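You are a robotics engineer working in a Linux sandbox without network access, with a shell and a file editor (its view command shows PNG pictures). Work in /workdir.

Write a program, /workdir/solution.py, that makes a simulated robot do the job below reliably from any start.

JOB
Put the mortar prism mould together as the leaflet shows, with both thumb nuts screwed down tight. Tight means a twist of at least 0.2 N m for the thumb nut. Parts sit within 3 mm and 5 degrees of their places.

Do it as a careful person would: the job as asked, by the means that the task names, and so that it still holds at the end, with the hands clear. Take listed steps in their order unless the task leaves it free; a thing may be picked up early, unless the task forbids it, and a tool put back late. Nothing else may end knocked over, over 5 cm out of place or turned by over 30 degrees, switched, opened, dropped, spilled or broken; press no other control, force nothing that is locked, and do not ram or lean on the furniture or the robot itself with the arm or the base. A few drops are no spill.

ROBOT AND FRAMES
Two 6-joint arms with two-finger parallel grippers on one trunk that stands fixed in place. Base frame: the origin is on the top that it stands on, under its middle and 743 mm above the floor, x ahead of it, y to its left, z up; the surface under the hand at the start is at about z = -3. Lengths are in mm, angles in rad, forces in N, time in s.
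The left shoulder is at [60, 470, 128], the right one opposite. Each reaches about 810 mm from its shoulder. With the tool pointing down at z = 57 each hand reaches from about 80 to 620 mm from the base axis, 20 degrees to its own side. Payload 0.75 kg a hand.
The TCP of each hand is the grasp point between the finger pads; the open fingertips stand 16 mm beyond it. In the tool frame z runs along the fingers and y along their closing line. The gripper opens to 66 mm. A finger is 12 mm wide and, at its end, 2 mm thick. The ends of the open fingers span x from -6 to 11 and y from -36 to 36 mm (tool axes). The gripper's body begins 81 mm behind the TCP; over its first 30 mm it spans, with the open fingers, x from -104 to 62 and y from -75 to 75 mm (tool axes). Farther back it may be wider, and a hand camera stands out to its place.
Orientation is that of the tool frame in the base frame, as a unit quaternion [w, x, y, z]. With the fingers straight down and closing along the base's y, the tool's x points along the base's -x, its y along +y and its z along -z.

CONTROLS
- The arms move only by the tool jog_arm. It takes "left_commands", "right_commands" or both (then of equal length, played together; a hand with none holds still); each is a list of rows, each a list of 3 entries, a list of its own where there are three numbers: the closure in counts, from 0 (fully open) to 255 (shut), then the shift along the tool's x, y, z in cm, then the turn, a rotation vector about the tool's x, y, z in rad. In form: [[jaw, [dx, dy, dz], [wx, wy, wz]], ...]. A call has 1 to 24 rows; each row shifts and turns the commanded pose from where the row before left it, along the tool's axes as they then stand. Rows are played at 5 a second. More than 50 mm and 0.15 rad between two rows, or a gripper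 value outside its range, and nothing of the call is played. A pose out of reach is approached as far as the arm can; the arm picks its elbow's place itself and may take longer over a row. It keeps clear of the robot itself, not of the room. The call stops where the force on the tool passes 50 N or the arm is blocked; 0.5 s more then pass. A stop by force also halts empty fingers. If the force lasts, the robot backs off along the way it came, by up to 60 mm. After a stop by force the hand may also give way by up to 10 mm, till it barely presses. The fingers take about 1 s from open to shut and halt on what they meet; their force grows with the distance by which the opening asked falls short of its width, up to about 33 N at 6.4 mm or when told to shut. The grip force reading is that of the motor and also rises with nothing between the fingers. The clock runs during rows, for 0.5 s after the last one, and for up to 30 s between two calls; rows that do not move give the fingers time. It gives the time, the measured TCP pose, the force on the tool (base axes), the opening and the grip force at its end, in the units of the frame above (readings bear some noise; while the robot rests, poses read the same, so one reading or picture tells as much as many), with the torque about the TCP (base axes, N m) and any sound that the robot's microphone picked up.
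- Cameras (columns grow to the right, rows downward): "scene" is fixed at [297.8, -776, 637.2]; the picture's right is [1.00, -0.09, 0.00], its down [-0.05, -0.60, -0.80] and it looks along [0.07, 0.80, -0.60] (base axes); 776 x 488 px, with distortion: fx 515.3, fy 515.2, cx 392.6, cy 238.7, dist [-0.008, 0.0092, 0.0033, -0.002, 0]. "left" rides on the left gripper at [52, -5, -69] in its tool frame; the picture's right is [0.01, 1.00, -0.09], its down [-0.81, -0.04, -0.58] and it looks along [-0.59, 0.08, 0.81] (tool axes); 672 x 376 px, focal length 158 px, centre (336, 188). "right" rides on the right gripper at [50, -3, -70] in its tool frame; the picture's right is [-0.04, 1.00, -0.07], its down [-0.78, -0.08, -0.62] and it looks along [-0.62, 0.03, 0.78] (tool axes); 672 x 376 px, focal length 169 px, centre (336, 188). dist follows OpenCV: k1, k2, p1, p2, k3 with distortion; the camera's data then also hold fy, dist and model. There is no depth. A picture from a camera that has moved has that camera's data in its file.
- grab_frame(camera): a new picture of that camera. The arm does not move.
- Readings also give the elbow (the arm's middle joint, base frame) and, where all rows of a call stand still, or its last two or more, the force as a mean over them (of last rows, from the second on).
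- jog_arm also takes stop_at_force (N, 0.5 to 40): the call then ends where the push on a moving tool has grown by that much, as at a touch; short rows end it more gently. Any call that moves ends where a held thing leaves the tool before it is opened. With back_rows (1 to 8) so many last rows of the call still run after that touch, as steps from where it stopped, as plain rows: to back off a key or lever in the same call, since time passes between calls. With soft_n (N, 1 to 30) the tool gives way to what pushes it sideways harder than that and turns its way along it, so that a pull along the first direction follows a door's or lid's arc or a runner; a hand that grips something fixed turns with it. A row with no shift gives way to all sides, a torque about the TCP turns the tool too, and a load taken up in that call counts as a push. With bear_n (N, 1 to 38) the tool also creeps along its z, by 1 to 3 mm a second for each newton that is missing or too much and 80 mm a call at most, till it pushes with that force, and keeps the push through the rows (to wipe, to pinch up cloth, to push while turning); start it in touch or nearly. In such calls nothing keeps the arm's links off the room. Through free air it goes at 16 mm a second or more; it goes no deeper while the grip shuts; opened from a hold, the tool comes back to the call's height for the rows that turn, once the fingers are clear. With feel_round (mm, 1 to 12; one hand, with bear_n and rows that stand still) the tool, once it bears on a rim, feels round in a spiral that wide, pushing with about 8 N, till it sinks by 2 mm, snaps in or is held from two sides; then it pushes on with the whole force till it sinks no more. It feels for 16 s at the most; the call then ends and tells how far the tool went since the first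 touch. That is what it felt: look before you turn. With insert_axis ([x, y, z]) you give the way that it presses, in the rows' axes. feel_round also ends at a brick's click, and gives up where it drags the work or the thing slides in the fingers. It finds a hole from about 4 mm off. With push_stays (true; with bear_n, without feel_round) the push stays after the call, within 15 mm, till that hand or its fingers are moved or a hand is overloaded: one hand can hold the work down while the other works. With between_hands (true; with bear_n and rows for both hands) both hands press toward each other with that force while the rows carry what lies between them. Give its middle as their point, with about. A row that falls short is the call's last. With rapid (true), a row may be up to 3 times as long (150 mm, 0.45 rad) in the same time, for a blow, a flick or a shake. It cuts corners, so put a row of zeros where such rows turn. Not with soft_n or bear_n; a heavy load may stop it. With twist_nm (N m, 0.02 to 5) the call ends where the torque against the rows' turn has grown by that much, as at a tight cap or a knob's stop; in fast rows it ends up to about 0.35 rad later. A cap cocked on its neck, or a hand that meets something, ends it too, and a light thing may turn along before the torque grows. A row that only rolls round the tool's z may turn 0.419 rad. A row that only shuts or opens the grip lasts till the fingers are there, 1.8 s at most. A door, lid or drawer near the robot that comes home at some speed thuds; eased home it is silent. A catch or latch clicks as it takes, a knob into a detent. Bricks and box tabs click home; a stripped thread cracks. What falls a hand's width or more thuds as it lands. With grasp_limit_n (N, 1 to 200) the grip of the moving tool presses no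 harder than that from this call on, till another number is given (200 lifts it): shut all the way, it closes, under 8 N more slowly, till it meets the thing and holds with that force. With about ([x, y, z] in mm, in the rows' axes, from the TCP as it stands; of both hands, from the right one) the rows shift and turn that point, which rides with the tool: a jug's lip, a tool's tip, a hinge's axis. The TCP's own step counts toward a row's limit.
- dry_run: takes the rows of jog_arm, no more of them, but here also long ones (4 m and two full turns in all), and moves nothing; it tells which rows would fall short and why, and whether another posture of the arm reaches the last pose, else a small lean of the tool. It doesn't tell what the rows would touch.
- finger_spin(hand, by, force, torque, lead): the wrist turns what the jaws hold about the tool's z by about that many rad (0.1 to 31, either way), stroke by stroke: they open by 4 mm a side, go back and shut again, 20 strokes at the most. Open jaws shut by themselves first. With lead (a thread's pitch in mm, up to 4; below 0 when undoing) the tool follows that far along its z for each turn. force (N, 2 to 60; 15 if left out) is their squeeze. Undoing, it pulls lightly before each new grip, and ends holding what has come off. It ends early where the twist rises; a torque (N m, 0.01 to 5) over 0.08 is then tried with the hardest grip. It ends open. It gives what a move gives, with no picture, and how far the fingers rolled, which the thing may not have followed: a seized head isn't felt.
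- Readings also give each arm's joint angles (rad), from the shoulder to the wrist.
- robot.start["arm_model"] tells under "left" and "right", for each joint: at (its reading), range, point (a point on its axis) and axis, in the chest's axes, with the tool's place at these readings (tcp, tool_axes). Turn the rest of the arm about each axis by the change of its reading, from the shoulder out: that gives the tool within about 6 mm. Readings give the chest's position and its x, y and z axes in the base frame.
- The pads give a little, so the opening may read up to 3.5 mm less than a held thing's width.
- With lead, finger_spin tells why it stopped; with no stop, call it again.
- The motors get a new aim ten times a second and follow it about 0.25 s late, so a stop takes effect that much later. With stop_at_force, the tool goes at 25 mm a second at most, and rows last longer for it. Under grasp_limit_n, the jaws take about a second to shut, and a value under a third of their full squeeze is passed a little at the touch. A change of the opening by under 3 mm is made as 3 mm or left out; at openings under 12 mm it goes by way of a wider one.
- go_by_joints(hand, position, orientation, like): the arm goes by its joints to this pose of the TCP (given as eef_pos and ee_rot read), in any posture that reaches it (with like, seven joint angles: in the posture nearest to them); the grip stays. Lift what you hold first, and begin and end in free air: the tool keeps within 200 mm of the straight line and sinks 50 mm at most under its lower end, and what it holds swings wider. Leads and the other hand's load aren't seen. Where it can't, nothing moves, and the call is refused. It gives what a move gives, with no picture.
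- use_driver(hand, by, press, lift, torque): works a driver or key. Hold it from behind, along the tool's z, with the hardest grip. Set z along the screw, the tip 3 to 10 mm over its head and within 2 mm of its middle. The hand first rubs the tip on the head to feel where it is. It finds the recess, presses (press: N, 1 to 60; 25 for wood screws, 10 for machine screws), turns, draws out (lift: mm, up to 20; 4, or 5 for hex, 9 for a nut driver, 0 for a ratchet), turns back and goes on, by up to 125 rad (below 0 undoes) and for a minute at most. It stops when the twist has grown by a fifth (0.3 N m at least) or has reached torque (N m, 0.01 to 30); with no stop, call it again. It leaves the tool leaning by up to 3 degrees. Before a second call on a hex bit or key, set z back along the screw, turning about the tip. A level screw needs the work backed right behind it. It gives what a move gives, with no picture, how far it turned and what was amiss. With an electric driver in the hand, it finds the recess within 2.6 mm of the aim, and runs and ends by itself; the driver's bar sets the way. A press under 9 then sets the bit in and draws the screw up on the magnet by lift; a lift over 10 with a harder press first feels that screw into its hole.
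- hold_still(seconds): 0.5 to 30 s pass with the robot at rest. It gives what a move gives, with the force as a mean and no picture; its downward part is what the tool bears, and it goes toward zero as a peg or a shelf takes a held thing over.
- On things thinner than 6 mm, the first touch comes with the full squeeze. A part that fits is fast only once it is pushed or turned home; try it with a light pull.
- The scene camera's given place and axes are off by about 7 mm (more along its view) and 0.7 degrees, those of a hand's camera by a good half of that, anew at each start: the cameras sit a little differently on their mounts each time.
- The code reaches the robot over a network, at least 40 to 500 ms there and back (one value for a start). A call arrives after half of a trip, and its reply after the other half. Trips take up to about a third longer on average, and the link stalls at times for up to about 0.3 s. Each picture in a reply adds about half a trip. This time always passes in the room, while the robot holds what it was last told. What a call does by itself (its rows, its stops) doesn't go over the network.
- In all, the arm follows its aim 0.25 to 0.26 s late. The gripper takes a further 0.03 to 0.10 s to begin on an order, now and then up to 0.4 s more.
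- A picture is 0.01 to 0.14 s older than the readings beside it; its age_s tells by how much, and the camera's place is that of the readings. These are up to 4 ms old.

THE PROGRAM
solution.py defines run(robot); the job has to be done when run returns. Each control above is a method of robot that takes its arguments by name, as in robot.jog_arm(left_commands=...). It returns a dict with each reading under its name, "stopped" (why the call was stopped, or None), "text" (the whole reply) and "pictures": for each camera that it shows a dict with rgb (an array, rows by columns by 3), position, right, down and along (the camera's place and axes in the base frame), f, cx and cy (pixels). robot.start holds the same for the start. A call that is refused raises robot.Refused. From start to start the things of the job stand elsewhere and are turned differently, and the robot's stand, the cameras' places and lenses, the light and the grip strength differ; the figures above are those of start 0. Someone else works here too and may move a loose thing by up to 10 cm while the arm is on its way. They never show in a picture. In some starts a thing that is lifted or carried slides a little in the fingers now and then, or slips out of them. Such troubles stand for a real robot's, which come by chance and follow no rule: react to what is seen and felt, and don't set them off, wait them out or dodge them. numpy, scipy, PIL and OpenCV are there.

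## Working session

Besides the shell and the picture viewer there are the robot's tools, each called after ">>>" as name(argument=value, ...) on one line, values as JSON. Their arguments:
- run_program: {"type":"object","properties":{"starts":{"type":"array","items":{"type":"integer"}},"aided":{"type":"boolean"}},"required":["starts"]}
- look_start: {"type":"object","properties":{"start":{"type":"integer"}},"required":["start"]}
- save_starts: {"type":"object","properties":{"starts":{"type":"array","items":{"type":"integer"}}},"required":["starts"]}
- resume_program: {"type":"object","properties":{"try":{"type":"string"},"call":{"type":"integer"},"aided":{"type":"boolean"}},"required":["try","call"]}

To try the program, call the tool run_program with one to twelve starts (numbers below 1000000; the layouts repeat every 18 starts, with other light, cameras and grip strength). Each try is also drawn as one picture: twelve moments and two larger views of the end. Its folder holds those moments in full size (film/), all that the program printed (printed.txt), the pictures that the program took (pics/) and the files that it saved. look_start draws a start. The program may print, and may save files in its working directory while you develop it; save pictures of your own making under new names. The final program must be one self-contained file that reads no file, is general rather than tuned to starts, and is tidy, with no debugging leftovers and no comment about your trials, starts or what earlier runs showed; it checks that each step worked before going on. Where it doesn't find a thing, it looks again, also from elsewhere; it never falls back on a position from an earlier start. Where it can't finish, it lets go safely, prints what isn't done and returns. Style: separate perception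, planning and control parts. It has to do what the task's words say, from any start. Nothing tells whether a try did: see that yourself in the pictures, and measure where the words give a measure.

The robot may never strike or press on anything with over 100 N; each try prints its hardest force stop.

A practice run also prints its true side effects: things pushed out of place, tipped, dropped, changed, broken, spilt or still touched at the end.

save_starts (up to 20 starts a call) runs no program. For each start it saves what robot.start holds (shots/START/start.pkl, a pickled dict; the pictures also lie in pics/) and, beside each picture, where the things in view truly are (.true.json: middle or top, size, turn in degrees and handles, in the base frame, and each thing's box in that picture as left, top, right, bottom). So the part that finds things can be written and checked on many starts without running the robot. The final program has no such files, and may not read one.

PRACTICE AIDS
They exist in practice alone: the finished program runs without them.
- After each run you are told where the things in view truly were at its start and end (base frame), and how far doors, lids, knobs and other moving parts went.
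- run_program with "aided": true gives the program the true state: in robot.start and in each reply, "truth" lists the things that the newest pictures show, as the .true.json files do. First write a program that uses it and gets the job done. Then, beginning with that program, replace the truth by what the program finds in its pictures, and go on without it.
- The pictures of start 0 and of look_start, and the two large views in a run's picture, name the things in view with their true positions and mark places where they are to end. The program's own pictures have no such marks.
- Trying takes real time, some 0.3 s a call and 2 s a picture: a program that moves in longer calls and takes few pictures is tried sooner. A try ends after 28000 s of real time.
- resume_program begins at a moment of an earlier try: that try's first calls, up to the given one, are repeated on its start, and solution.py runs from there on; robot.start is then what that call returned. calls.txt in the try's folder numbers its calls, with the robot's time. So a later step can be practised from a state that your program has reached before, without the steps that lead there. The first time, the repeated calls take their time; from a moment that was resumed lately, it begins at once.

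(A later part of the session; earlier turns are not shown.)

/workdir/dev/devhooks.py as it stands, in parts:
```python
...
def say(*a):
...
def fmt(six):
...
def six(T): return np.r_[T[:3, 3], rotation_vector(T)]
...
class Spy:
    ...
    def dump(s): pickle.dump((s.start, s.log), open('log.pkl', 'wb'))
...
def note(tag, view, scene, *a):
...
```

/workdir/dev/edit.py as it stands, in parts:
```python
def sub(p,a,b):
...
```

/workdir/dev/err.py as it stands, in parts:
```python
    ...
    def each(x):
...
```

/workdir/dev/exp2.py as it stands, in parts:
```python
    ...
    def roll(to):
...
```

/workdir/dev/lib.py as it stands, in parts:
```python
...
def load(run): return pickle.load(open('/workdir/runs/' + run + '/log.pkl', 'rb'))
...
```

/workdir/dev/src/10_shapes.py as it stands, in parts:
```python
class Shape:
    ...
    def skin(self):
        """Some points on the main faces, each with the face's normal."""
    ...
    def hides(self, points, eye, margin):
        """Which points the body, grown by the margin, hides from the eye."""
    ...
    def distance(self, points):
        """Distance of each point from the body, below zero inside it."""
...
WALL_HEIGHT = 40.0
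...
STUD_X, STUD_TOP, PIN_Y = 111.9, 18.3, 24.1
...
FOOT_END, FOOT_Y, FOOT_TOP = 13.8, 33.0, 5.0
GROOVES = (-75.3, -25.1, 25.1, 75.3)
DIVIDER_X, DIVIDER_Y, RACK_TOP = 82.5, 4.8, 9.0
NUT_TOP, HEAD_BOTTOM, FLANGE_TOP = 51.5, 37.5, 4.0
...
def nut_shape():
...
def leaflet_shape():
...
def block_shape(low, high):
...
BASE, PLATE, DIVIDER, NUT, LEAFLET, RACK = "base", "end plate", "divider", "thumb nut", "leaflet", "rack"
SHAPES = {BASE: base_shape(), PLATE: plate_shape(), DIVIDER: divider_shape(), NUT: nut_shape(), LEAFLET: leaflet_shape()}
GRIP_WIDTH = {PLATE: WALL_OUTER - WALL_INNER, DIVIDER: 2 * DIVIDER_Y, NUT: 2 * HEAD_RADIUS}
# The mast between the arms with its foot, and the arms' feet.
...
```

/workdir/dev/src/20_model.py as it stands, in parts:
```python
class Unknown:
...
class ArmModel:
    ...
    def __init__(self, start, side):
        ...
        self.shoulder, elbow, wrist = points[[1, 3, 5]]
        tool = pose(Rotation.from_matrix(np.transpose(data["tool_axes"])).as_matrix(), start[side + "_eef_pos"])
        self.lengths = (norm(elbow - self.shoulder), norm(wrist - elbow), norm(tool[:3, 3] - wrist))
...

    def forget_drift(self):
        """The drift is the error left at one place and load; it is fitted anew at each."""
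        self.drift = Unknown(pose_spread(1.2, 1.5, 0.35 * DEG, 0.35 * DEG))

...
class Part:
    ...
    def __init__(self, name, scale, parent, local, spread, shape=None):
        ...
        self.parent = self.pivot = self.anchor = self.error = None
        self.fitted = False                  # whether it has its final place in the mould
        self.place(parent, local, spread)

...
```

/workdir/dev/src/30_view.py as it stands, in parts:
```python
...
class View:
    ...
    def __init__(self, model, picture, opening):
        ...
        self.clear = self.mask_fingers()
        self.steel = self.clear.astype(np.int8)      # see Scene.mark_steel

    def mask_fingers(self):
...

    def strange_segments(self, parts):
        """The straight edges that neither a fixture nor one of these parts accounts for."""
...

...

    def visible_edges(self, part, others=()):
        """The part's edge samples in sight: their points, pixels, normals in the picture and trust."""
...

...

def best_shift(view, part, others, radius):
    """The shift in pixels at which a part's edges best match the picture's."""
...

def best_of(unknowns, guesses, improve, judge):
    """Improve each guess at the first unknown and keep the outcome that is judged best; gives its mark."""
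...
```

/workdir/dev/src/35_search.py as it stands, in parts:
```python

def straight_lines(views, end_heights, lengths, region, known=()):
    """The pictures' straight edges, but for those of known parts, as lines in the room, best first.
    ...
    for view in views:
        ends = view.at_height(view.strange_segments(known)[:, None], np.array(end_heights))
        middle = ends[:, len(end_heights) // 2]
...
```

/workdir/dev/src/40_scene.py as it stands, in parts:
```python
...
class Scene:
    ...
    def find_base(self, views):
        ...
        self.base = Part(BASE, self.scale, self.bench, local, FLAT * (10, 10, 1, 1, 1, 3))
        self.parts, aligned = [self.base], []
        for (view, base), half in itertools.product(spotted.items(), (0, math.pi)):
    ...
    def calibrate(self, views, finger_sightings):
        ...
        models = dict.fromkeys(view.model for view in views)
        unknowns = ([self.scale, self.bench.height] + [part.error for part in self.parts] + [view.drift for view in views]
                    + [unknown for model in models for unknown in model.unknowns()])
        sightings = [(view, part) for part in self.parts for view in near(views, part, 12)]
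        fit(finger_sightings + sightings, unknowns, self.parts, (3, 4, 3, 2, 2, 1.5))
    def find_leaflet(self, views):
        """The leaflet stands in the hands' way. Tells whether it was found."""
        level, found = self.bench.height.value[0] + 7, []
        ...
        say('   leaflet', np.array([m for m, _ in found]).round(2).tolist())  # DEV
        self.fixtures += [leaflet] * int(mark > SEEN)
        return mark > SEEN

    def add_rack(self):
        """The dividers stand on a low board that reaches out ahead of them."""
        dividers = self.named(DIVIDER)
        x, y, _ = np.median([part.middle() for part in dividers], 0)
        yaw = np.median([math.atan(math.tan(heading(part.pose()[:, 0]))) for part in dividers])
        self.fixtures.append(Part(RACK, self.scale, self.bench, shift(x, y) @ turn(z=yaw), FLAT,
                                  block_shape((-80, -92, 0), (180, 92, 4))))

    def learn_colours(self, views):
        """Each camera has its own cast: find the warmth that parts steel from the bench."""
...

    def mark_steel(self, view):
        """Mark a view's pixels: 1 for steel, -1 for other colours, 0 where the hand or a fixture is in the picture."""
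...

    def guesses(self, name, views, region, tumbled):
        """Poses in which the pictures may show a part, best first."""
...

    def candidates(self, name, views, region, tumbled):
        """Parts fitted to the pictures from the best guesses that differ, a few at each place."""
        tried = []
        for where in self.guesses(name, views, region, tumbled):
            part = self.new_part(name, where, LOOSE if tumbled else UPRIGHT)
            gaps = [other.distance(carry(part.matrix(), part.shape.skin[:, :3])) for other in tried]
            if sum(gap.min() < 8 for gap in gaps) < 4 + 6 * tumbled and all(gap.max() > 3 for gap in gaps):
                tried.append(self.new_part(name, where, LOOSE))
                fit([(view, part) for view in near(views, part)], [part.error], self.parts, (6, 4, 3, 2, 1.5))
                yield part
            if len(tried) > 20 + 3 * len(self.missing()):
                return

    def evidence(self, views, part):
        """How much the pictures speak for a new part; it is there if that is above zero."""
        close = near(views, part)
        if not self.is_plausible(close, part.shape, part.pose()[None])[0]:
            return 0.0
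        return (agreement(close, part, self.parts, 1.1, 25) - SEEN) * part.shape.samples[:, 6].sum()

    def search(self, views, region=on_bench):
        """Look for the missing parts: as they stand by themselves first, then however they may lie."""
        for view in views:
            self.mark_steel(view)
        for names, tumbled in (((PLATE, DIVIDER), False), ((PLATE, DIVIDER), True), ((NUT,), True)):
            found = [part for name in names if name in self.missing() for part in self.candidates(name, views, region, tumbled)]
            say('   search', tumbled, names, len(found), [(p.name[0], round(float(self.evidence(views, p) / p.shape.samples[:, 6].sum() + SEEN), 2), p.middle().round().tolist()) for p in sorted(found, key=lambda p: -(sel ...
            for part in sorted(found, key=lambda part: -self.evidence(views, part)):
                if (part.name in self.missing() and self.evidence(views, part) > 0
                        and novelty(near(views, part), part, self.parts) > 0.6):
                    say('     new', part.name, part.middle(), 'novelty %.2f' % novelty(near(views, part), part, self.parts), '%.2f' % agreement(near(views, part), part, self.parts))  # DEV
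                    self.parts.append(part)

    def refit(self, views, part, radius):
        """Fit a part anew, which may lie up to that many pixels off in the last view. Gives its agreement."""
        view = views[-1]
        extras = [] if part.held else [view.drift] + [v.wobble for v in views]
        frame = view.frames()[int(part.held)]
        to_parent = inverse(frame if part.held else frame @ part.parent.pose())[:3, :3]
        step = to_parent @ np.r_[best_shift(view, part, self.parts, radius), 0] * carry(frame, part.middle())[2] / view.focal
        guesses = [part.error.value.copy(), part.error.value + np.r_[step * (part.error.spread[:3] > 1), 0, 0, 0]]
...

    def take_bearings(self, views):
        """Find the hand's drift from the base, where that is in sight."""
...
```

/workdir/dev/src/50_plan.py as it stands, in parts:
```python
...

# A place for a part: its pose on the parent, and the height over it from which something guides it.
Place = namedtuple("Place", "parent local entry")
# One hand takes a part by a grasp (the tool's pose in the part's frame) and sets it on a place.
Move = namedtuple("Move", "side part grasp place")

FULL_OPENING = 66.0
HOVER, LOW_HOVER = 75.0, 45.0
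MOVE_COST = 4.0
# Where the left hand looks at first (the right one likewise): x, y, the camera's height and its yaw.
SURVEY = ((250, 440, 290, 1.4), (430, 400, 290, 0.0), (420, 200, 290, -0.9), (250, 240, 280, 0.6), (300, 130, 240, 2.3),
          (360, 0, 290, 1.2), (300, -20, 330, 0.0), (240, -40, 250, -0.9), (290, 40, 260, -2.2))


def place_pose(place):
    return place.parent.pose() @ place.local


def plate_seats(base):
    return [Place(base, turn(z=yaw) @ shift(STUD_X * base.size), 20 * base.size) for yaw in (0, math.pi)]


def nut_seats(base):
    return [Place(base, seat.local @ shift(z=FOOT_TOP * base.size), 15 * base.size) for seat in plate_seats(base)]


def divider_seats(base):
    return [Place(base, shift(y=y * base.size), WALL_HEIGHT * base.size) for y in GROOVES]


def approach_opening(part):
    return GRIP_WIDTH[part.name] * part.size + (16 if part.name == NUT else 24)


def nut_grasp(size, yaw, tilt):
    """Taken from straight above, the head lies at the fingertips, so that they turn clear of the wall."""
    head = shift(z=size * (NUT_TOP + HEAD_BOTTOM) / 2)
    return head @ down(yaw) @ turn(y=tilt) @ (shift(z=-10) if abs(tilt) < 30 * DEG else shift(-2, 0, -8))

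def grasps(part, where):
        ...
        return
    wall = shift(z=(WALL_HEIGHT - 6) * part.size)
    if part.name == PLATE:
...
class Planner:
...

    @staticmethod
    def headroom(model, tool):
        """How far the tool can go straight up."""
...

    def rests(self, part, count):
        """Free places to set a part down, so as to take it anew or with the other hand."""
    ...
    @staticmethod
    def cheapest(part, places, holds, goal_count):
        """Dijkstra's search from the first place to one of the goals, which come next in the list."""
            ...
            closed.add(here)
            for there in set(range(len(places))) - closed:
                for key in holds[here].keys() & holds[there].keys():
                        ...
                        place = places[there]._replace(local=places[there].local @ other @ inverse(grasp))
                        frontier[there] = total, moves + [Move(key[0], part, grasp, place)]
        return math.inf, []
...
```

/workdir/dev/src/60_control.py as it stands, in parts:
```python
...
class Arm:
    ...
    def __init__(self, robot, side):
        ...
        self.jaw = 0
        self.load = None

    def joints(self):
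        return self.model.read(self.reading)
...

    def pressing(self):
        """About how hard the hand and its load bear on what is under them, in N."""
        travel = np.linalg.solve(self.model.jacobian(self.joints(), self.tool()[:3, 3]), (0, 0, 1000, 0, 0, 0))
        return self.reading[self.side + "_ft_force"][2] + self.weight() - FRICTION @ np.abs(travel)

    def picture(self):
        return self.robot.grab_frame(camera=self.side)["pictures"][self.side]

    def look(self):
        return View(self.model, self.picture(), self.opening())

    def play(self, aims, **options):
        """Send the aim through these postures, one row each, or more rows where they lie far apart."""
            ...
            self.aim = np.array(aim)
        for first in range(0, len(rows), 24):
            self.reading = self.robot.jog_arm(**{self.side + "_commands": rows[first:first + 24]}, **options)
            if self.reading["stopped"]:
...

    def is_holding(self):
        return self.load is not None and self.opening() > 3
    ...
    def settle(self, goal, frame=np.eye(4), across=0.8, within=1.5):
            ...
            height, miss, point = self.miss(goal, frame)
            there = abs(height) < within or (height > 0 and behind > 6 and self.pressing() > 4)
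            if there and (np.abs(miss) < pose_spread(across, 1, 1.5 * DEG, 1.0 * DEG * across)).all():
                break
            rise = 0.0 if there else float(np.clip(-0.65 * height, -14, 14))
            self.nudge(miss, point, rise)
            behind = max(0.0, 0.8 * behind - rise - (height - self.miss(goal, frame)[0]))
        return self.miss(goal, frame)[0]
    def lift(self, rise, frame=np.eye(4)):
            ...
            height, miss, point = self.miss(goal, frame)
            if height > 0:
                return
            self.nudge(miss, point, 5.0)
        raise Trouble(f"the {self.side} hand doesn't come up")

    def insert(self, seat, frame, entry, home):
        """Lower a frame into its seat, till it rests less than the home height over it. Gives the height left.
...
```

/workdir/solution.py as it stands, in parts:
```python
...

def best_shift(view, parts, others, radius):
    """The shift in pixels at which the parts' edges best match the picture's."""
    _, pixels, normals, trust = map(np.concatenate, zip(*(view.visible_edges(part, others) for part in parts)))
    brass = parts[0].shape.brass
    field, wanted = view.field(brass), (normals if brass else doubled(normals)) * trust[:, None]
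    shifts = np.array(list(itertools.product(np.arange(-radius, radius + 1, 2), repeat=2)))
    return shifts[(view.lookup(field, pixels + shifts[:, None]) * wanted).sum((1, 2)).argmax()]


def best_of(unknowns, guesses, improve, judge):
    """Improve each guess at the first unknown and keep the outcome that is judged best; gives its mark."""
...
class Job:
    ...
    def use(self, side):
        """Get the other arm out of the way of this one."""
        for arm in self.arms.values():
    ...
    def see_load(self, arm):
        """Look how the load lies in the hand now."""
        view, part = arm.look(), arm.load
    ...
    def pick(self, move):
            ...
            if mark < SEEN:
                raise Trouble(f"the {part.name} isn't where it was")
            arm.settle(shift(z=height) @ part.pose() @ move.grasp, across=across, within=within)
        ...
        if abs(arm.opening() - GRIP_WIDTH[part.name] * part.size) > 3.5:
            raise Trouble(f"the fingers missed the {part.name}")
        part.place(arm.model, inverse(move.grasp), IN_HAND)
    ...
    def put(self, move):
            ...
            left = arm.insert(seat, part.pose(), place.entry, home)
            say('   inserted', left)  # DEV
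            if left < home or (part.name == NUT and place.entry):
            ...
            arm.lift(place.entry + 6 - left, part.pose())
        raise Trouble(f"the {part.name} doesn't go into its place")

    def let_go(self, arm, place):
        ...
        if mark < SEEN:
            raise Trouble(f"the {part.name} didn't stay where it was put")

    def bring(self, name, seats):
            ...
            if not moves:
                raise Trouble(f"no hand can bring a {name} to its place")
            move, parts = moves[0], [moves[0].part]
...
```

View /tmp/a.png

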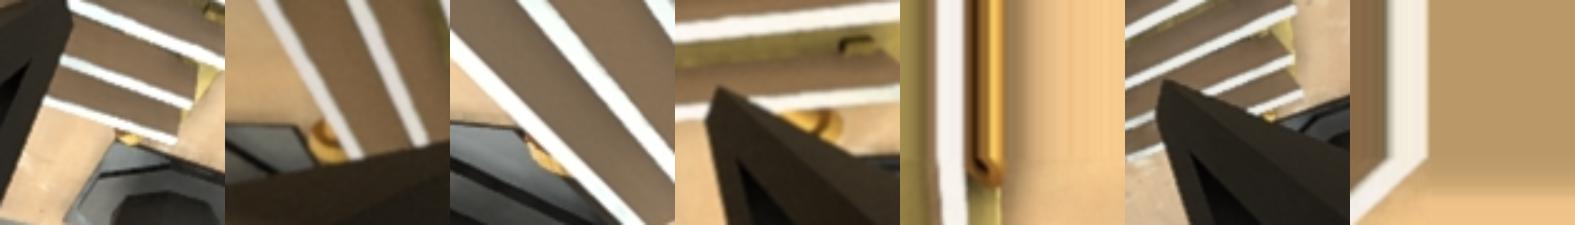

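```bash
cd /workdir/dev; cat src/40_scene.py | sed -n 1,75p; grep -n "turn\|back\|start" ../runs/012_start7/out.txt | cut -c1-260 | head -40
```

```text
FLAT = pose_spread(4, 0.1, 0.05 * DEG, 3 * DEG)        # how well a part on a flat top is known
LOOSE = pose_spread(4, 3, 6 * DEG, 6 * DEG)            # a part that may lean on something
UPRIGHT = pose_spread(4, 0.5, 0.2 * DEG, 3 * DEG)
SEATED = pose_spread(2, 2, 1.5 * DEG, 1.5 * DEG)
IN_HAND = np.array([3, 0.4, 3, 1 * DEG, 5 * DEG, 1 * DEG])
SEEN = 0.45                                            # the agreement at which a part counts as seen
KIT = {PLATE: 2, DIVIDER: 4, NUT: 2}


def on_bench(points):
    return (60 < points[..., 0]) & (points[..., 0] < 700) & (np.abs(points[..., 1]) < 640)


def mid_bench(points):
    return on_bench(points) & (np.abs(points[..., 1]) < 360)


class Scene:
    """What is known of the bench and the things on it."""

    def __init__(self):
        self.bench, self.scale = Bench(), Unknown(0.06, 1.0)
        self.base, self.parts, self.grey = None, [], {}
        self.fixtures = [Part("robot", Unknown(1, 1), self.bench, local, FLAT, shape) for local, shape in ROBOT_BODIES]

    @property
    def size(self):
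        return self.scale.value[0]

    def obstacles(self):
        return [part for part in self.parts if not part.held] + self.fixtures

    def named(self, name):
        return [part for part in self.parts if part.name == name]

    def loose(self, name):
        return [part for part in self.named(name) if not part.fitted]

    def missing(self):
        return [name for name, count in KIT.items() for _ in range(count - len(self.named(name)))]

    def lying_nut(self):
        """A nut on its side about the origin, with its head toward x."""
        return shift(z=12.3 * self.size) @ turn(y=85.5 * DEG) @ shift(z=-NUT_TOP / 2 * self.size)

    def new_part(self, name, where, spread, scale=None):
        return Part(name, scale or self.scale, self.bench, inverse(self.bench.pose()) @ where, spread)

    def is_plausible(self, views, shape, poses):
        """For many poses at once, whether there is room for the shape, and steel has its colour."""
        skin = shape.skin
        inner, outer = (self.size * (skin[:, :3] - depth * skin[:, 3:]) @ poses[:, :3, :3].transpose(0, 2, 1)
                        + poses[:, None, :3, 3] for depth in (3.0, 0.0))
        plausible = inner[..., 2].min(1) > self.bench.height.value[0] - (9 if shape.brass else 2)
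        if not shape.brass:
            upward = poses[:, 2, :3] @ skin[:, 3:].T > 0.65
            plausible &= sum((view.lookup(view.steel, view.pixels(outer)) * upward).sum(1) for view in views) > 0
        for part in self.parts:
            if not part.held:
                plausible[plausible] = part.distance(inner[plausible].reshape(-1, 3)).reshape(-1, len(skin)).min(1) > -1
        return plausible

    def spot_base(self, view):
        """The base as one picture shows it, before the arm's errors are known; or None."""
        shape, top = SHAPES[BASE], self.bench.height.value[0] + BASE_THICKNESS
        lines = [line for z in (-20, 0, 20) for line in straight_lines([view], [(top + z, top + z)], (90, 330), mid_bench)]
        poses = poses_on_lines(shape, self.size, lines, [0])
        face = np.array(list(itertools.product(range(-120, 121, 30), range(-75, 76, 30), [0], [1])))
        pixels = view.pixels((face @ poses.transpose(0, 2, 1))[..., :3])
        grey = view.warmth < np.percentile(view.warmth[view.clear], (5, 70)).mean()
        plain = view.lookup(view.clear & grey & (np.linalg.norm(view.edge_field, axis=2) < 0.2), pixels).mean(1)
        found = []
        for index in np.argsort(-plain * rough_marks([view], shape, self.size, poses))[:6]:
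            base = self.new_part(BASE, poses[index], pose_spread(20, 20, 4 * DEG, 5 * DEG))
            fit([(view, base)], [base.error], (), (12, 9, 6, 4, 3, 2))
1:start 312.8 [ 0.79  0.82  0.94 -0.02  1.38 -1.72] [429.2, -104.6, 80.8] [3.3, 5.2, 9.1] [-0.21, 0.2, -0.05] 24.6 ('thumb nut', [427.0, -104.0, 48.0], -159.0, 0)
2:turn 314.0 [ 0.79  0.82  0.94 -0.02  1.39 -1.02] [428.0, -105.4, 80.4] [-3.1, -1.9, 6.8] [0.14, -0.24, 0.15] 24.8 ('thumb nut', [427.0, -104.0, 48.0], 161.0, 0)
3:turn 315.5 [ 0.79  0.82  0.94 -0.02  1.39 -0.02] [425.9, -105.1, 80.4] [-3.2, -1.7, 10.6] [0.22, 0.09, 0.1] 24.6 ('thumb nut', [427.0, -104.0, 48.0], 103.0, 0)
4:turn 316.9 [ 0.8   0.82  0.95 -0.02  1.38  0.99] [424.9, -102.7, 80.1] [-0.8, 1.2, 7.8] [-0.11, 0.3, 0.09] 24.6 ('thumb nut', [427.0, -104.0, 48.0], 46.0, 0)
5:turn 318.4 [ 0.8   0.82  0.95 -0.02  1.37  1.98] [426.2, -101.0, 79.8] [0.3, 3.5, 7.1] [-0.06, 0.28, 0.1] 24.8 ('thumb nut', [427.0, -104.0, 48.0], -12.0, 0)
6:turn 319.9 [ 0.79  0.82  0.94 -0.02  1.36  2.89] [428.7, -101.0, 79.8] [-4.2, -1.7, 3.8] [-0.1, 0.0, 0.1] 24.8 ('thumb nut', [427.0, -104.0, 48.0], -63.0, 0)
7:back 325.7 [ 0.79  0.83  0.95 -0.03  1.37 -2.89] [428.0, -106.9, 72.0] [-1.1, 0.3, 1.3] [0.03, -0.05, -0.1] 35.7 ('thumb nut', [427.0, -104.0, 48.0], -63.0, 0)
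8:turn 329.2 [ 0.79  0.84  0.94 -0.02  1.36 -0.01] [429.0, -101.5, 71.3] [4.9, 5.9, -0.7] [-0.04, 0.14, 0.1] 24.8 ('thumb nut', [427.0, -104.0, 47.0], 134.0, 0)
9:turn 331.8 [ 0.79  0.83  0.95 -0.02  1.38  2.9 ] [426.3, -105.1, 71.0] [-0.3, -0.3, 1.1] [0.23, 0.06, 0.11] 24.8 ('thumb nut', [427.0, -104.0, 46.0], -33.0, 0)
11:back 337.0 [ 0.79  0.83  0.95 -0.02  1.38 -2.89] [425.7, -107.1, 69.5] [-6.9, -5.5, -1.5] [0.02, -0.07, -0.08] 35.9 ('thumb nut', [427.0, -104.0, 46.0], -33.0, 0)
12:turn 340.5 [ 0.79  0.84  0.95 -0.02  1.35 -0.01] [429.1, -101.5, 69.1] [3.1, 4.0, -1.5] [0.03, -0.02, 0.1] 24.4 ('thumb nut', [427.0, -104.0, 46.0], 162.0, 0)
13:turn 343.0 [ 0.79  0.84  0.95 -0.02  1.38  2.88] [425.9, -106.1, 68.4] [1.7, 2.9, 0.0] [0.16, 0.12, 0.09] 24.6 ('thumb nut', [427.0, -104.0, 45.0], -4.0, 0)
14:back 347.9 [ 0.79  0.84  0.95 -0.02  1.37 -2.88] [427.2, -107.1, 67.4] [0.2, 1.4, -0.2] [-0.04, 0.06, -0.09] 35.5 ('thumb nut', [427.0, -104.0, 45.0], -4.0, 0)
15:turn 351.4 [ 0.79  0.84  0.95 -0.02  1.35 -0.01] [428.1, -102.7, 67.0] [6.7, 8.7, 0.3] [-0.05, 0.22, 0.12] 24.6 ('thumb nut', [427.0, -105.0, 45.0], -169.0, 0)
16:turn 353.8 [ 0.79  0.84  0.95 -0.02  1.37  2.89] [426.1, -105.8, 66.9] [-2.4, -0.8, -1.5] [0.25, 0.09, 0.16] 24.6 ('thumb nut', [427.0, -105.0, 44.0], 25.0, 0)
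17:back 358.7 [ 0.79  0.84  0.95 -0.02  1.37 -2.88] [426.9, -107.0, 66.2] [4.2, 5.4, 0.3] [0.03, 0.05, -0.06] 35.5 ('thumb nut', [427.0, -105.0, 44.0], 25.0, 0)
18:turn 362.2 [ 0.79  0.84  0.95 -0.02  1.36 -0.01] [427.9, -103.8, 65.8] [-1.5, -0.8, -3.0] [0.07, 0.12, 0.15] 24.6 ('thumb nut', [426.0, -106.0, 44.0], -139.0, 0)
19:turn 364.6 [ 0.79  0.84  0.95 -0.02  1.38  2.89] [424.9, -107.4, 65.8] [2.7, 3.4, 1.6] [0.16, 0.24, 0.11] 24.8 ('thumb nut', [426.0, -106.0, 43.0], 55.0, 0)
21:back 369.8 [ 0.78  0.84  0.95 -0.02  1.37 -2.88] [428.6, -108.7, 65.6] [5.3, 6.3, -0.9] [-0.05, 0.11, -0.11] 35.9 ('thumb nut', [426.0, -106.0, 43.0], 55.0, 0)
22:turn 373.3 [ 0.79  0.84  0.95 -0.02  1.37 -0.01] [426.2, -105.6, 65.3] [-4.8, -4.0, 0.1] [0.25, 0.07, 0.14] 24.4 ('thumb nut', [426.0, -106.0, 43.0], -109.0, 0)
23:turn 375.8 [ 0.79  0.84  0.95 -0.02  1.37  2.89] [426.5, -105.5, 65.0] [3.4, 3.5, -0.3] [0.04, 0.15, 0.11] 24.4 ('thumb nut', [426.0, -106.0, 42.0], 86.0, 0)
24:back 381.5 [ 0.79  0.84  0.95 -0.02  1.37 -2.88] [427.8, -108.9, 65.2] [-2.8, -3.0, -2.2] [0.1, -0.03, -0.05] 35.5 ('thumb nut', [426.0, -106.0, 42.0], 86.0, 0)
25:turn 385.0 [ 0.79  0.84  0.95 -0.03  1.38 -0.02] [425.7, -106.7, 65.8] [1.3, 1.3, 0.4] [0.08, -0.04, 0.52] 25.1 ('thumb nut', [426.0, -107.0, 42.0], 17.0, 0)
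26:turn 387.5 [ 0.79  0.84  0.95 -0.02  1.37  2.88] [426.0, -106.1, 66.0] [3.9, 4.3, -0.3] [-0.01, 0.08, 0.39] 25.1 ('thumb nut', [426.0, -107.0, 42.0], 16.0, 0)
27:back 393.2 [ 0.79  0.84  0.95 -0.02  1.37 -2.88] [428.4, -107.8, 66.0] [5.4, 4.3, -0.7] [0.12, -0.01, -0.05] 35.9 ('thumb nut', [426.0, -107.0, 42.0], 16.0, 0)
28:turn 396.7 [ 0.79  0.84  0.95 -0.02  1.37 -0.02] [426.1, -106.2, 66.1] [3.7, 2.8, -0.3] [0.01, 0.11, 0.58] 24.9 ('thumb nut', [426.0, -107.0, 42.0], 16.0, 0)
29:turn 399.2 [ 0.79  0.84  0.95 -0.02  1.37  2.89] [425.9, -106.4, 66.1] [3.1, 2.6, 0.5] [-0.09, 0.03, 0.44] 25.1 ('thumb nut', [426.0, -107.0, 42.0], 16.0, 0)
31:back 404.3 [ 0.79  0.84  0.95 -0.02  1.37 -2.88] [428.5, -108.0, 65.9] [8.1, 8.8, 0.6] [0.01, 0.08, -0.09] 35.9 ('thumb nut', [426.0, -107.0, 42.0], 16.0, 0)
32:turn 407.8 [ 0.79  0.84  0.95 -0.02  1.38 -0.02] [425.4, -106.9, 66.1] [1.2, 1.0, -0.5] [-0.04, 0.12, 0.55] 25.1 ('thumb nut', [425.0, -107.0, 42.0], 15.0, 0)
33:turn 410.4 [ 0.79  0.84  0.95 -0.02  1.38  2.89] [425.1, -107.8, 65.9] [-2.2, -0.7, 0.0] [-0.14, 0.04, 0.46] 24.9 ('thumb nut', [425.0, -107.0, 42.0], 15.0, 0)
```

```bash
cd /workdir/dev; python3 - <<'E'
from edit import sub
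# ---------- model
s=open('src/50_plan.py').read()
a=s.index('def place_pose'); b=s.index('def approach_opening')
s=s[:a]+s[b:]
s=s.replace('''# A place for a part: its pose on the parent, and the height over it from which something guides it.
Place = namedtuple("Place", "parent local entry")
''','')
open('src/50_plan.py','w').write(s)
s=open('src/20_model.py').read()
s=s.rstrip('\n')+'''


# A place for a part: its pose on the parent, and the height over it from which something guides it.
Place = namedtuple("Place", "parent local entry")


def place_pose(place):
    return place.parent.pose() @ place.local


def seats(base, name):
    """The places that the leaflet gives to the parts of this name."""
    if name == DIVIDER:
        return [Place(base, shift(y=y * base.size), WALL_HEIGHT * base.size) for y in GROOVES]
    height = FOOT_TOP * (name == NUT)
    return [Place(base, turn(z=yaw) @ shift(STUD_X * base.size, 0, height * base.size), (STUD_TOP + 1.7 - height) * base.size)
            for yaw in (0, math.pi)]


def height_over(part, place):
    return part.middle()[2] - carry(place_pose(place), part.size * part.shape.middle)[2]


def is_in(part, seat):
    """Whether a part sits in a seat. A nut need only have the stud in its bore."""
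    relative = inverse(place_pose(seat)) @ part.matrix()
    if part.name == NUT:
        return norm(relative[:2, 3]) < 3.5 and relative[2, 3] < 10 * part.size and lean(part.pose()) < 12 * DEG
    return np.abs(part.shape.distance(carry(relative, part.shape.skin[:, :3]) / part.size)).max() * part.size < 2.8


'''
s=s.replace('''        self.fitted = False                  # whether it has its final place in the mould
''','''        self.seat = None                     # which seat of the mould it has, if any
        self.tight = False                   # of a nut
''')
s=s.replace('''    @property
    def held(self):''','''    @property
    def fitted(self):
        return self.seat is not None

    @property
    def held(self):''')
s=s.replace('''    def forget_drift(self):
        """The drift is the error left at one place and load; it is fitted anew at each."""
        self.drift = Unknown(pose_spread(1.2, 1.5, 0.35 * DEG, 0.35 * DEG))''','''    def forget_drift(self, share=1.0):
        """The drift is the error left at one place and load; it is fitted anew at each."""
        self.drift = Unknown(share * pose_spread(1.2, 1.5, 0.35 * DEG, 0.35 * DEG))''')
open('src/20_model.py','w').write(s)

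# ---------- view
s=open('src/30_view.py').read()
a=s.index('def best_shift('); b=s.index('def best_of(')
s=s[:a]+'''def best_shift(view, parts, others, radius):
    """The shift in pixels at which some parts' edges best match the picture's."""
    shifts, marks = np.array(list(itertools.product(np.arange(-radius, radius + 1, 2), repeat=2))), 0
    for part in parts:
        _, pixels, normals, trust = view.visible_edges(part, others)
        marks += view.support(pixels + shifts[:, None], normals, part.shape.brass) @ trust
    return shifts[marks.argmax()]


'''+s[b:]
a=s.index('    def strange_segments('); b=s.index('    def visible_edges(')
s=s[:a]+'''    def strange_segments(self):
        return self.segments[self.lookup(self.strange, np.linspace(self.segments[:, 0], self.segments[:, 1], 12)).mean(0) > 0.4]

    def support(self, pixels, normals, brass=False):
        """How well the picture bears out new edges with these normals at these pixels, from -1 to 1."""
        field, way = (self.brass_field, normals) if brass else (self.edge_field, doubled(normals))
        return (self.lookup(field, pixels) * way).sum(-1) * self.lookup(self.strange, pixels)

    def shows(self, points, others):
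        """Which of these points are in sight."""
        shown, eye = self.lookup(self.clear, self.pixels(points)), inverse(self.frames()[0])[:3, 3]
        for other in others:
            back = inverse(other.matrix())
            shown[shown] = ~other.shape.hides(carry(back, points[shown]), carry(back, eye), 10 * (other.name not in KIT))
        return shown

'''+s[b:]
s=s.replace('''        self.steel = self.clear.astype(np.int8)      # see Scene.mark_steel
''','''        self.strange, self.steel = self.clear, None  # see Scene.sort_pixels
''')
open('src/30_view.py','w').write(s)
sub('src/35_search.py','region, known=()):','region):')
sub('src/35_search.py','strange_segments(known)','strange_segments()')
sub('src/10_shapes.py','GRIP_WIDTH = {','KIT = {PLATE: 2, NUT: 2, DIVIDER: 4}     # in the leaflet\'s order\nGRIP_WIDTH = {')

# ---------- scene
s=open('src/40_scene.py').read()
s=s.replace('KIT = {PLATE: 2, DIVIDER: 4, NUT: 2}\n','SURE = 0.55                                            # ... and as found\n')
s=s.replace('IN_HAND =','''PLAY = {PLATE: pose_spread(0.3, 0.1, 0.1 * DEG, 0.5 * DEG), NUT: pose_spread(0.3, 3, 1 * DEG, 1 * DEG),
        DIVIDER: np.array([1.5, 0.4, 0.1, 1 * DEG, 0.05 * DEG, 0.3 * DEG]), BASE: FLAT * (0.4, 0.4, 1, 1, 1, 0.3)}
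IN_HAND =''')
a=s.index('    def is_plausible('); b=s.index('    def spot_base(')
s=s[:a]+'''    def free_seats(self, name):
        taken = [part.seat for part in self.named(name)]
        return [seat for index, seat in enumerate(seats(self.base, name)) if index not in taken]

    def register(self, part):
        """Note a part's seat if it has one, and what that or the top under it says about its pose."""
        where, middle, places = part.pose(), shift(*part.size * part.shape.middle), seats(self.base, part.name)
        if part.name == DIVIDER and where[2, 2] < 0:
            where = where @ middle @ turn(x=math.pi) @ inverse(middle)
        part.seat = next((index for index, seat in enumerate(places) if is_in(part, seat)), None)
        parent = self.base if self.base.distance(part.middle()[None] * (1, 1, 0))[0] < 0 else self.bench
        spread = PLAY[part.name] if part.fitted else UPRIGHT if lean(where) < (10 if part.name == NUT else 3) * DEG else LOOSE
        if part.fitted and part.name != NUT:
            where = place_pose(places[part.seat])
        elif spread is UPRIGHT:
            where = shift(*part.middle()) @ turn(z=heading(where[:, 0])) @ inverse(middle)
        part.place(parent, inverse(parent.pose()) @ where, spread)

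    def is_plausible(self, views, shape, poses):
        """For many poses at once, whether the shape has room there, rests on something and has the right colour."""
        inner, outer = (self.size * (shape.skin[:, :3] - depth * shape.skin[:, 3:]) @ poses[:, :3, :3].transpose(0, 2, 1)
                        + poses[:, None, :3, 3] for depth in (3.0, 0.0))
        height = inner[..., 2].min(1) - self.bench.height.value[0]
        plausible = height > (-9 if shape.brass else -2)
        if not shape.brass:
            upward = poses[:, 2, :3] @ shape.skin[:, 3:].T > 0.65
            plausible &= sum((view.lookup(view.steel, view.pixels(outer)) * upward).sum(1) for view in views) > 0
        gap = np.min([part.distance(inner[plausible].reshape(-1, 3)) for part in self.parts if not part.held], 0)
        gap = gap.reshape(-1, len(shape.skin)).min(1)
        plausible[plausible] = (gap > -1) & (np.minimum(height[plausible], gap - 12 * (not shape.brass)) < 16)
        return plausible

'''+s[b:]
s=s.replace('self.parts, aligned = [self.base], []','self.parts, aligned = [self.base] + [part for part in self.parts if part.held], []')
s=s.replace('''        unknowns = ([self.scale, self.bench.height] + [part.error for part in self.parts] + [view.drift for view in views]''','''        parts = [part for part in self.parts if not part.held]
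        unknowns = ([self.scale, self.bench.height] + [part.error for part in parts] + [view.drift for view in views]''')
s=s.replace('for part in self.parts for view in near(views, part, 12)]','for part in parts for view in near(views, part, 12)]')
a=s.index('    def add_rack('); b=s.index('    def learn_colours(')
s=s[:a]+'''    def add_rack(self):
        """The dividers stand on a low board that reaches out ahead of them."""
        dividers = [part for part in self.loose(DIVIDER) if part.parent is self.bench and part.local()[2, 3] > 4]
        if len(dividers) > 2 and all(fixture.name != RACK for fixture in self.fixtures):
            x, y, _ = np.median([part.middle() for part in dividers], 0)
            yaw = np.median([math.atan(math.tan(heading(part.pose()[:, 0]))) for part in dividers])
            self.fixtures.append(Part(RACK, self.scale, self.bench, shift(x, y) @ turn(z=yaw), FLAT))

'''+s[b:]
a=s.index('    def mark_steel('); b=s.index('    def guesses(')
s=s[:a]+'''    def sort_pixels(self, view):
        """Mark a view's pixels as steel (1) or not (-1) where they show the bench, and where an edge would be new."""
        height, width = view.clear.shape
        points = view.at_height(np.mgrid[2:width:4, 2:height:4].T, self.bench.height.value[0])
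        free = on_bench(points) & view.shows(points, [fixture for fixture in self.fixtures if fixture.name != RACK])
        free = cv2.resize(free.astype(np.int8), (width, height), interpolation=cv2.INTER_NEAREST)
        view.steel = np.where(view.warmth < self.grey[view.model], free, -free)
        view.strange = (free > 0) & ~view.explained(self.parts)

'''+s[b:]
a=s.index('    def candidates(')
s=s[:a]+'''    def candidates(self, name, views, region, tumbled):
        """Parts fitted to the pictures from the free seats and the best guesses that differ, a few at each place."""
        tried = []
        for where in itertools.chain(map(place_pose, self.free_seats(name)), self.guesses(name, views, region, tumbled)):
            part = self.new_part(name, where, LOOSE if tumbled else UPRIGHT)
            gaps = [other.distance(carry(part.matrix(), part.shape.skin[:, :3])) for other in tried]
            if sum(gap.min() < 8 for gap in gaps) < 4 + 6 * tumbled and all(gap.max() > 3 for gap in gaps):
                tried.append(self.new_part(name, where, LOOSE))
                fit([(view, part) for view in near(views, part)], [part.error], self.parts, (6, 4, 3, 2, 1.5))
                yield part
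            if len(tried) > 24 + 3 * len(self.missing()):
                return

    def evidence(self, views, part):
        """How much the pictures speak for a new part; it is there if that is above zero."""
        close = near(views, part)
        if not self.is_plausible(close, part.shape, part.pose()[None])[0]:
            return 0.0
        return (agreement(close, part, self.parts, 1.1, 25) - SURE) * part.shape.samples[:, 6].sum()

    def search(self, views, names, tumbled, region=on_bench):
        """Look for missing parts of these names: standing upright, or however they may lie."""
        names = [name for name in names if name in self.missing()]
        for view in views * bool(names):
            self.sort_pixels(view)
        found = [part for name in names for part in self.candidates(name, views, region, tumbled)]
        say('   search', tumbled, names, len(found), [(p.name[0], round(float(self.evidence(views, p) / p.shape.samples[:, 6].sum() + SURE), 2), p.middle().round().tolist()) for p in sorted(found, key=lambda p: -(self.evidence(views, p) or -999))[:3]]) if found else 0  # DEV
        for part in sorted(found, key=lambda part: -self.evidence(views, part)):
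            if part.name in self.missing() and self.evidence(views, part) > 0 and novelty(near(views, part), part, self.parts) > 0.55:
                say('     new', part.name, part.middle(), 'lean %.0f' % (lean(part.pose()) / DEG), 'novelty %.2f' % novelty(near(views, part), part, self.parts), '%.2f' % agreement(near(views, part), part, self.parts))  # DEV
                self.parts.append(part)
                self.register(part)

    def review(self, views):
        """Fit the parts in sight to these views, and forget those that aren't there."""
        shown = [part for part in self.parts if not part.held
                 and sum(in_sight(view, part, self.parts) for view in near(views, part)) > (70 if part.name == NUT else 130)]
        for part in shown:
            part.place(part.parent, part.local(), SEATED if part.fitted else FLAT if part is self.base else LOOSE)
        fit([(view, part) for part in shown for view in near(views, part)],
            [view.drift for view in views] + [part.error for part in shown], self.parts, (5, 4, 3, 2, 2, 1.5))
        for part in shown:
            mark = agreement(near(views, part), part, self.parts, 1.1)
            say('     review', part.name, part.seat, part.middle(), '%.2f' % mark, fmt(part.error.value))  # DEV
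            if mark < (SEEN if part.fitted or part is self.base else SURE):
                self.parts.remove(part)
            elif part is not self.base:
                self.register(part)

    def least_seen(self, views, about):
        """The place that most needs another look: one that these views show badly, not far from a point."""
        grid = np.insert(np.mgrid[110:600:15.0, -540:541:15.0].reshape(2, -1).T, 2, self.bench.height.value[0] + 26, 1)
        things = self.obstacles()
        grid = grid[np.min([thing.distance(grid) for thing in things], 0) > 10.5]
        seen = sum(view.shows(grid, things) * (260 / (np.linalg.norm(grid - view.tool()[:3, 3], axis=1) + 90)) ** 3 for view in views)
        return grid[np.argmin(seen + (np.linalg.norm(grid - about, axis=1) / 260) ** 2)]

    def refit(self, views, part):
        """Fit a part anew, which may lie some way off in the last view; the base with all that is fitted on it.

        Gives the agreement.
        """
        view, group = views[-1], [part] + [other for other in self.parts if other.fitted and other.parent is part]
        unknowns = [member.error for member in group] + ([] if part.held else [view.drift] + [v.wobble for v in views])
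        frame = view.frames()[int(part.held)]
        to_parent = inverse(frame if part.held else frame @ part.parent.pose())[:3, :3]
        depth = carry(frame, part.middle() if part.held else np.r_[view.tool()[:2, 3], part.middle()[2]])[2]
        step = to_parent @ np.r_[best_shift(view, group, self.parts, 16), 0] * depth / view.focal
        guesses = [part.error.value.copy(), part.error.value + np.r_[step * (part.error.spread[:3] > 1), 0, 0, 0]]

        def judge():
            weights = np.array([in_sight(view, member, self.parts) for member in group]) + 1e-9
            return np.average([agreement([view], member, self.parts) for member in group], weights=weights)

        return best_of(unknowns, guesses, partial(fit, list(itertools.product(views, group)), unknowns, self.parts,
                                                  (7, 5, 4, 3, 2, 1.5)), judge)


'''
open('src/40_scene.py','w').write(s)
sub('src/10_shapes.py','NUT: nut_shape(), LEAFLET: leaflet_shape()}','NUT: nut_shape(),\n          LEAFLET: leaflet_shape(), RACK: block_shape((-80, -92, 0), (180, 92, RACK_TOP - 1))}')

# ---------- plan
sub('src/50_plan.py','''# One hand takes a part by a grasp (the tool's pose in the part's frame) and sets it on a place.
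Move = namedtuple("Move", "side part grasp place")''','''# One hand takes a part by a grasp (the tool's pose in the part's frame) of some kind, and sets it on a place.
Move = namedtuple("Move", "side kind part grasp place")''')
sub('src/50_plan.py','Move(key[0], part, grasp, place)','Move(*key, part, grasp, place)')
sub('src/50_plan.py','(16 if part.name == NUT else 24)','(16 if part.name == NUT else 20)')
sub('src/50_plan.py','(WALL_HEIGHT - 6) * part.size','(WALL_HEIGHT - 9) * part.size')
sub('src/50_plan.py','''    """Taken from straight above, the head lies at the fingertips, so that they turn clear of the wall."""
''','''    """Taken from its side, the head lies near the fingertips, so that they keep off the bench."""
''')
sub('src/50_plan.py','shift(z=-10) if abs(tilt)','shift(z=-4) if abs(tilt)')
sub('src/50_plan.py','((250, 440, 290, 1.4), (430, 400, 290, 0.0), (420, 200, 290, -0.9), (250, 240, 280, 0.6), (300, 130, 240, 2.3),\n          ','((250, 440, 290, 1.4), (430, 400, 290, 0.0), (420, 200, 290, -0.9), (230, 350, 270, -0.7), (250, 240, 280, 0.6),\n          (300, 130, 240, 2.3), ')
s=open('src/50_plan.py').read()
a=s.index('    def rests('); b=s.index('    @staticmethod\n    def cheapest')
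s=s[:a]+'''    def is_free(self, part, place):
        """Whether a part has room at a place."""
        points = carry(place_pose(place), part.size * part.shape.samples[::3, :3])
        return all(thing.distance(points).min() > (3 if place.entry else 22) for thing in self.scene.obstacles()
                   if thing not in (part, place.parent) and not (place.entry and (thing.fitted or thing.name not in KIT)))

    def rests(self, part, count):
        """Free places to set a part down, so as to take it anew or with the other hand."""
        scene, random = self.scene, np.random.default_rng(0)
        attitudes = [np.eye(4)] + [scene.lying_nut()] * (part.name == NUT)
        places = [Place(scene.base, shift(x, y), 0) for x in (-25, 25) for y in (-55, 0, 55) if part.name == NUT]
        for _ in range(60 * count):
            x, y, yaw = random.uniform(110, 480), random.normal(0, 150), random.uniform(0, 2 * math.pi)
            places.append(Place(scene.bench, shift(x, y) @ turn(z=yaw) @ attitudes[len(places) % len(attitudes)], 0))
        return list(itertools.islice(filter(partial(self.is_free, part), places), count))

    def route(self, part, first_holds, goals, direct=True):
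        """The cheapest way from one of the first holds to one of the goals: its cost and its moves."""
        places = [None] + [goal for goal in goals if self.is_free(part, goal)]
        holds, count = [first_holds] + [self.holds(part, place) for place in places[1:]], len(places) - 1
        cost, moves = self.cheapest(part, places, holds, count, direct)
        if cost > 2 * MOVE_COST + 2 and holds[0] and any(holds[1:]):
            rests = self.rests(part, 40)
            cost, moves = self.cheapest(part, places + rests, holds + [self.holds(part, r) for r in rests], count, direct)
        return cost, moves

    def stroke(self, model, joints, nut):
        """The wrist's roll at the start and the end of a stroke that turns a nut from this posture.

        A tool that has to lean gets short strokes, in which its pads stay nearly flat on the head.
        """
        rolls = np.linspace(model.limits[5, 0] + 0.2, model.limits[5, 1] - 0.2, 60)
        postures = [np.r_[joints[:5], roll] for roll in rolls]
        level = np.array([abs(model.tool(posture)[2, 1]) for posture in postures]) < math.sin(9 * DEG)
        gaps = self.room(model, postures, hand_balls(approach_opening(nut))[12:], nut)
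        runs = [list(run) for good, run in itertools.groupby(range(len(rolls)), lambda k: level[k] and gaps[k] > 0) if good]
        if not runs:
            raise Trouble("the hand has no room to turn the nut")
        return rolls[max(runs, key=lambda run: len(run) - 2 * abs(rolls[run].mean() - joints[5]))][[0, -1]]

'''+s[b:]
s=s.replace('def cheapest(part, places, holds, goal_count):','def cheapest(part, places, holds, goal_count, direct):')
s=s.replace('for there in set(range(len(places))) - closed:','for there in set(range(0 if here or direct else goal_count + 1, len(places))) - closed:')
open('src/50_plan.py','w').write(s)

# ---------- control
s=open('src/60_control.py').read()
s=s.replace('''        for first in range(0, len(rows), 24):
            self.reading = self.robot.jog_arm(**{self.side + "_commands": rows[first:first + 24]}, **options)''','''        self.send(rows)

    def send(self, rows):
        for first in range(0, len(rows), 24):
            self.reading = self.robot.jog_arm(**{self.side + "_commands": rows[first:first + 24]})''')
s=s.replace('def play(self, aims, **options):','def play(self, aims):')
s=s.replace('''    def is_holding(self):''','''    def roll(self, angle):
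        """Turn the wrist alone to this angle. Gives the torque against it at the end, friction included."""
        step = angle - self.aim[5]
        count = math.ceil(abs(step) / 0.4 + 1e-9)
        self.aim[5] = angle
        self.send([[self.jaw, [0, 0, 0], [0, 0, step / count]]] * count)
        return -np.sign(step) * self.tool()[:3, 2] @ self.reading[self.side + "_moment"]

    def is_holding(self):''')
s=s.replace('''        self.load = None

''','''        self.load = None                     # the part in the hand

''')
s=s.replace('''            there = abs(height) < within or (height > 0 and behind > 6 and self.pressing() > 4)
            if there and (np.abs(miss) < pose_spread(across, 1, 1.5 * DEG, 1.0 * DEG * across)).all():
                break
''','''            there = abs(height) < within or (height > 0 and behind > 6 and self.pressing() > 4)
            if there and (np.abs(miss) < pose_spread(across, 1, 1.5 * DEG, 1.0 * DEG * across)).all():
                break
            if height > 0 and self.pressing() > 12:
                break
''')
s=s.replace('''            if height > 0:
                return
            self.nudge(miss, point, 5.0)
''','''            if height > 0:
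                return
            if self.pulling() > 15:
                break
            self.nudge(miss, point, 5.0)
''')
a=s.index('    def pressing('); b=s.index('    def picture(')
s=s[:a]+'''    def friction(self):
        """About what the joints' friction adds to the force reading on the way down, in N."""
        return FRICTION @ np.abs(np.linalg.solve(self.model.jacobian(self.joints(), self.tool()[:3, 3]), (0, 0, 1000, 0, 0, 0)))

    def pressing(self):
        """About how hard the hand and its load bear on what is under them, in N."""
        return self.reading[self.side + "_ft_force"][2] + self.weight() - self.friction()

    def pulling(self):
        return -self.pressing() - 2 * self.friction()

'''+s[b:]
s=s.rstrip('\n')+'''

    def bear_down(self):
        """Press lightly on what the fingers hold."""
        for _ in range(4):
            if self.pressing() < 1:
                self.nudge(np.zeros(6), self.tool()[:3, 3], -2.0)


'''
open('src/60_control.py','w').write(s)
E
cat > src/70_job.py <<'E'
# ======================================================================================
# The job
# ======================================================================================

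MOST_TROUBLES = 25
TIGHT = 0.24         # N m beyond the wrist's friction


class Job:
    def __init__(self, robot):
        self.robot = robot  # DEV
        self.arms = {side: Arm(robot, side) for side in ("left", "right")}
        self.scene = Scene()
        self.planner = Planner(self.scene, {side: arm.model for side, arm in self.arms.items()})
        self.arm = self.arms["left"]         # the one at work
        self.move = None                     # by which it holds its load
        self.misses = 0                      # how often that load didn't go in
        self.finger_sightings = []

    # ---- getting about

    def travel(self, arm, joints):
        for posture in self.planner.path(arm.model, arm.joints(), joints, arm.opening(), arm.load):
            arm.swing(posture)
            say('       swung', arm.side, posture, fmt(six(arm.tool())))  # DEV

    def park(self, arm):
        joints = arm.model.solve(shift(290, math.copysign(540, arm.model.shoulder[1]), 210) @ down())
        if joint_distance(arm.joints(), joints) > 40:
            self.travel(arm, joints)

    def use(self, side):
        """Get the other arm out of the way of this one."""
        for arm in self.arms.values():
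            if arm.side != side:
                self.park(arm)
        self.arm = self.arms[side]
        return self.arm

    def over(self, tool):
        return shift(z=self.planner.headroom(self.arm.model, tool)) @ tool

    def hover(self, tool):
        self.arm.model.forget_drift()
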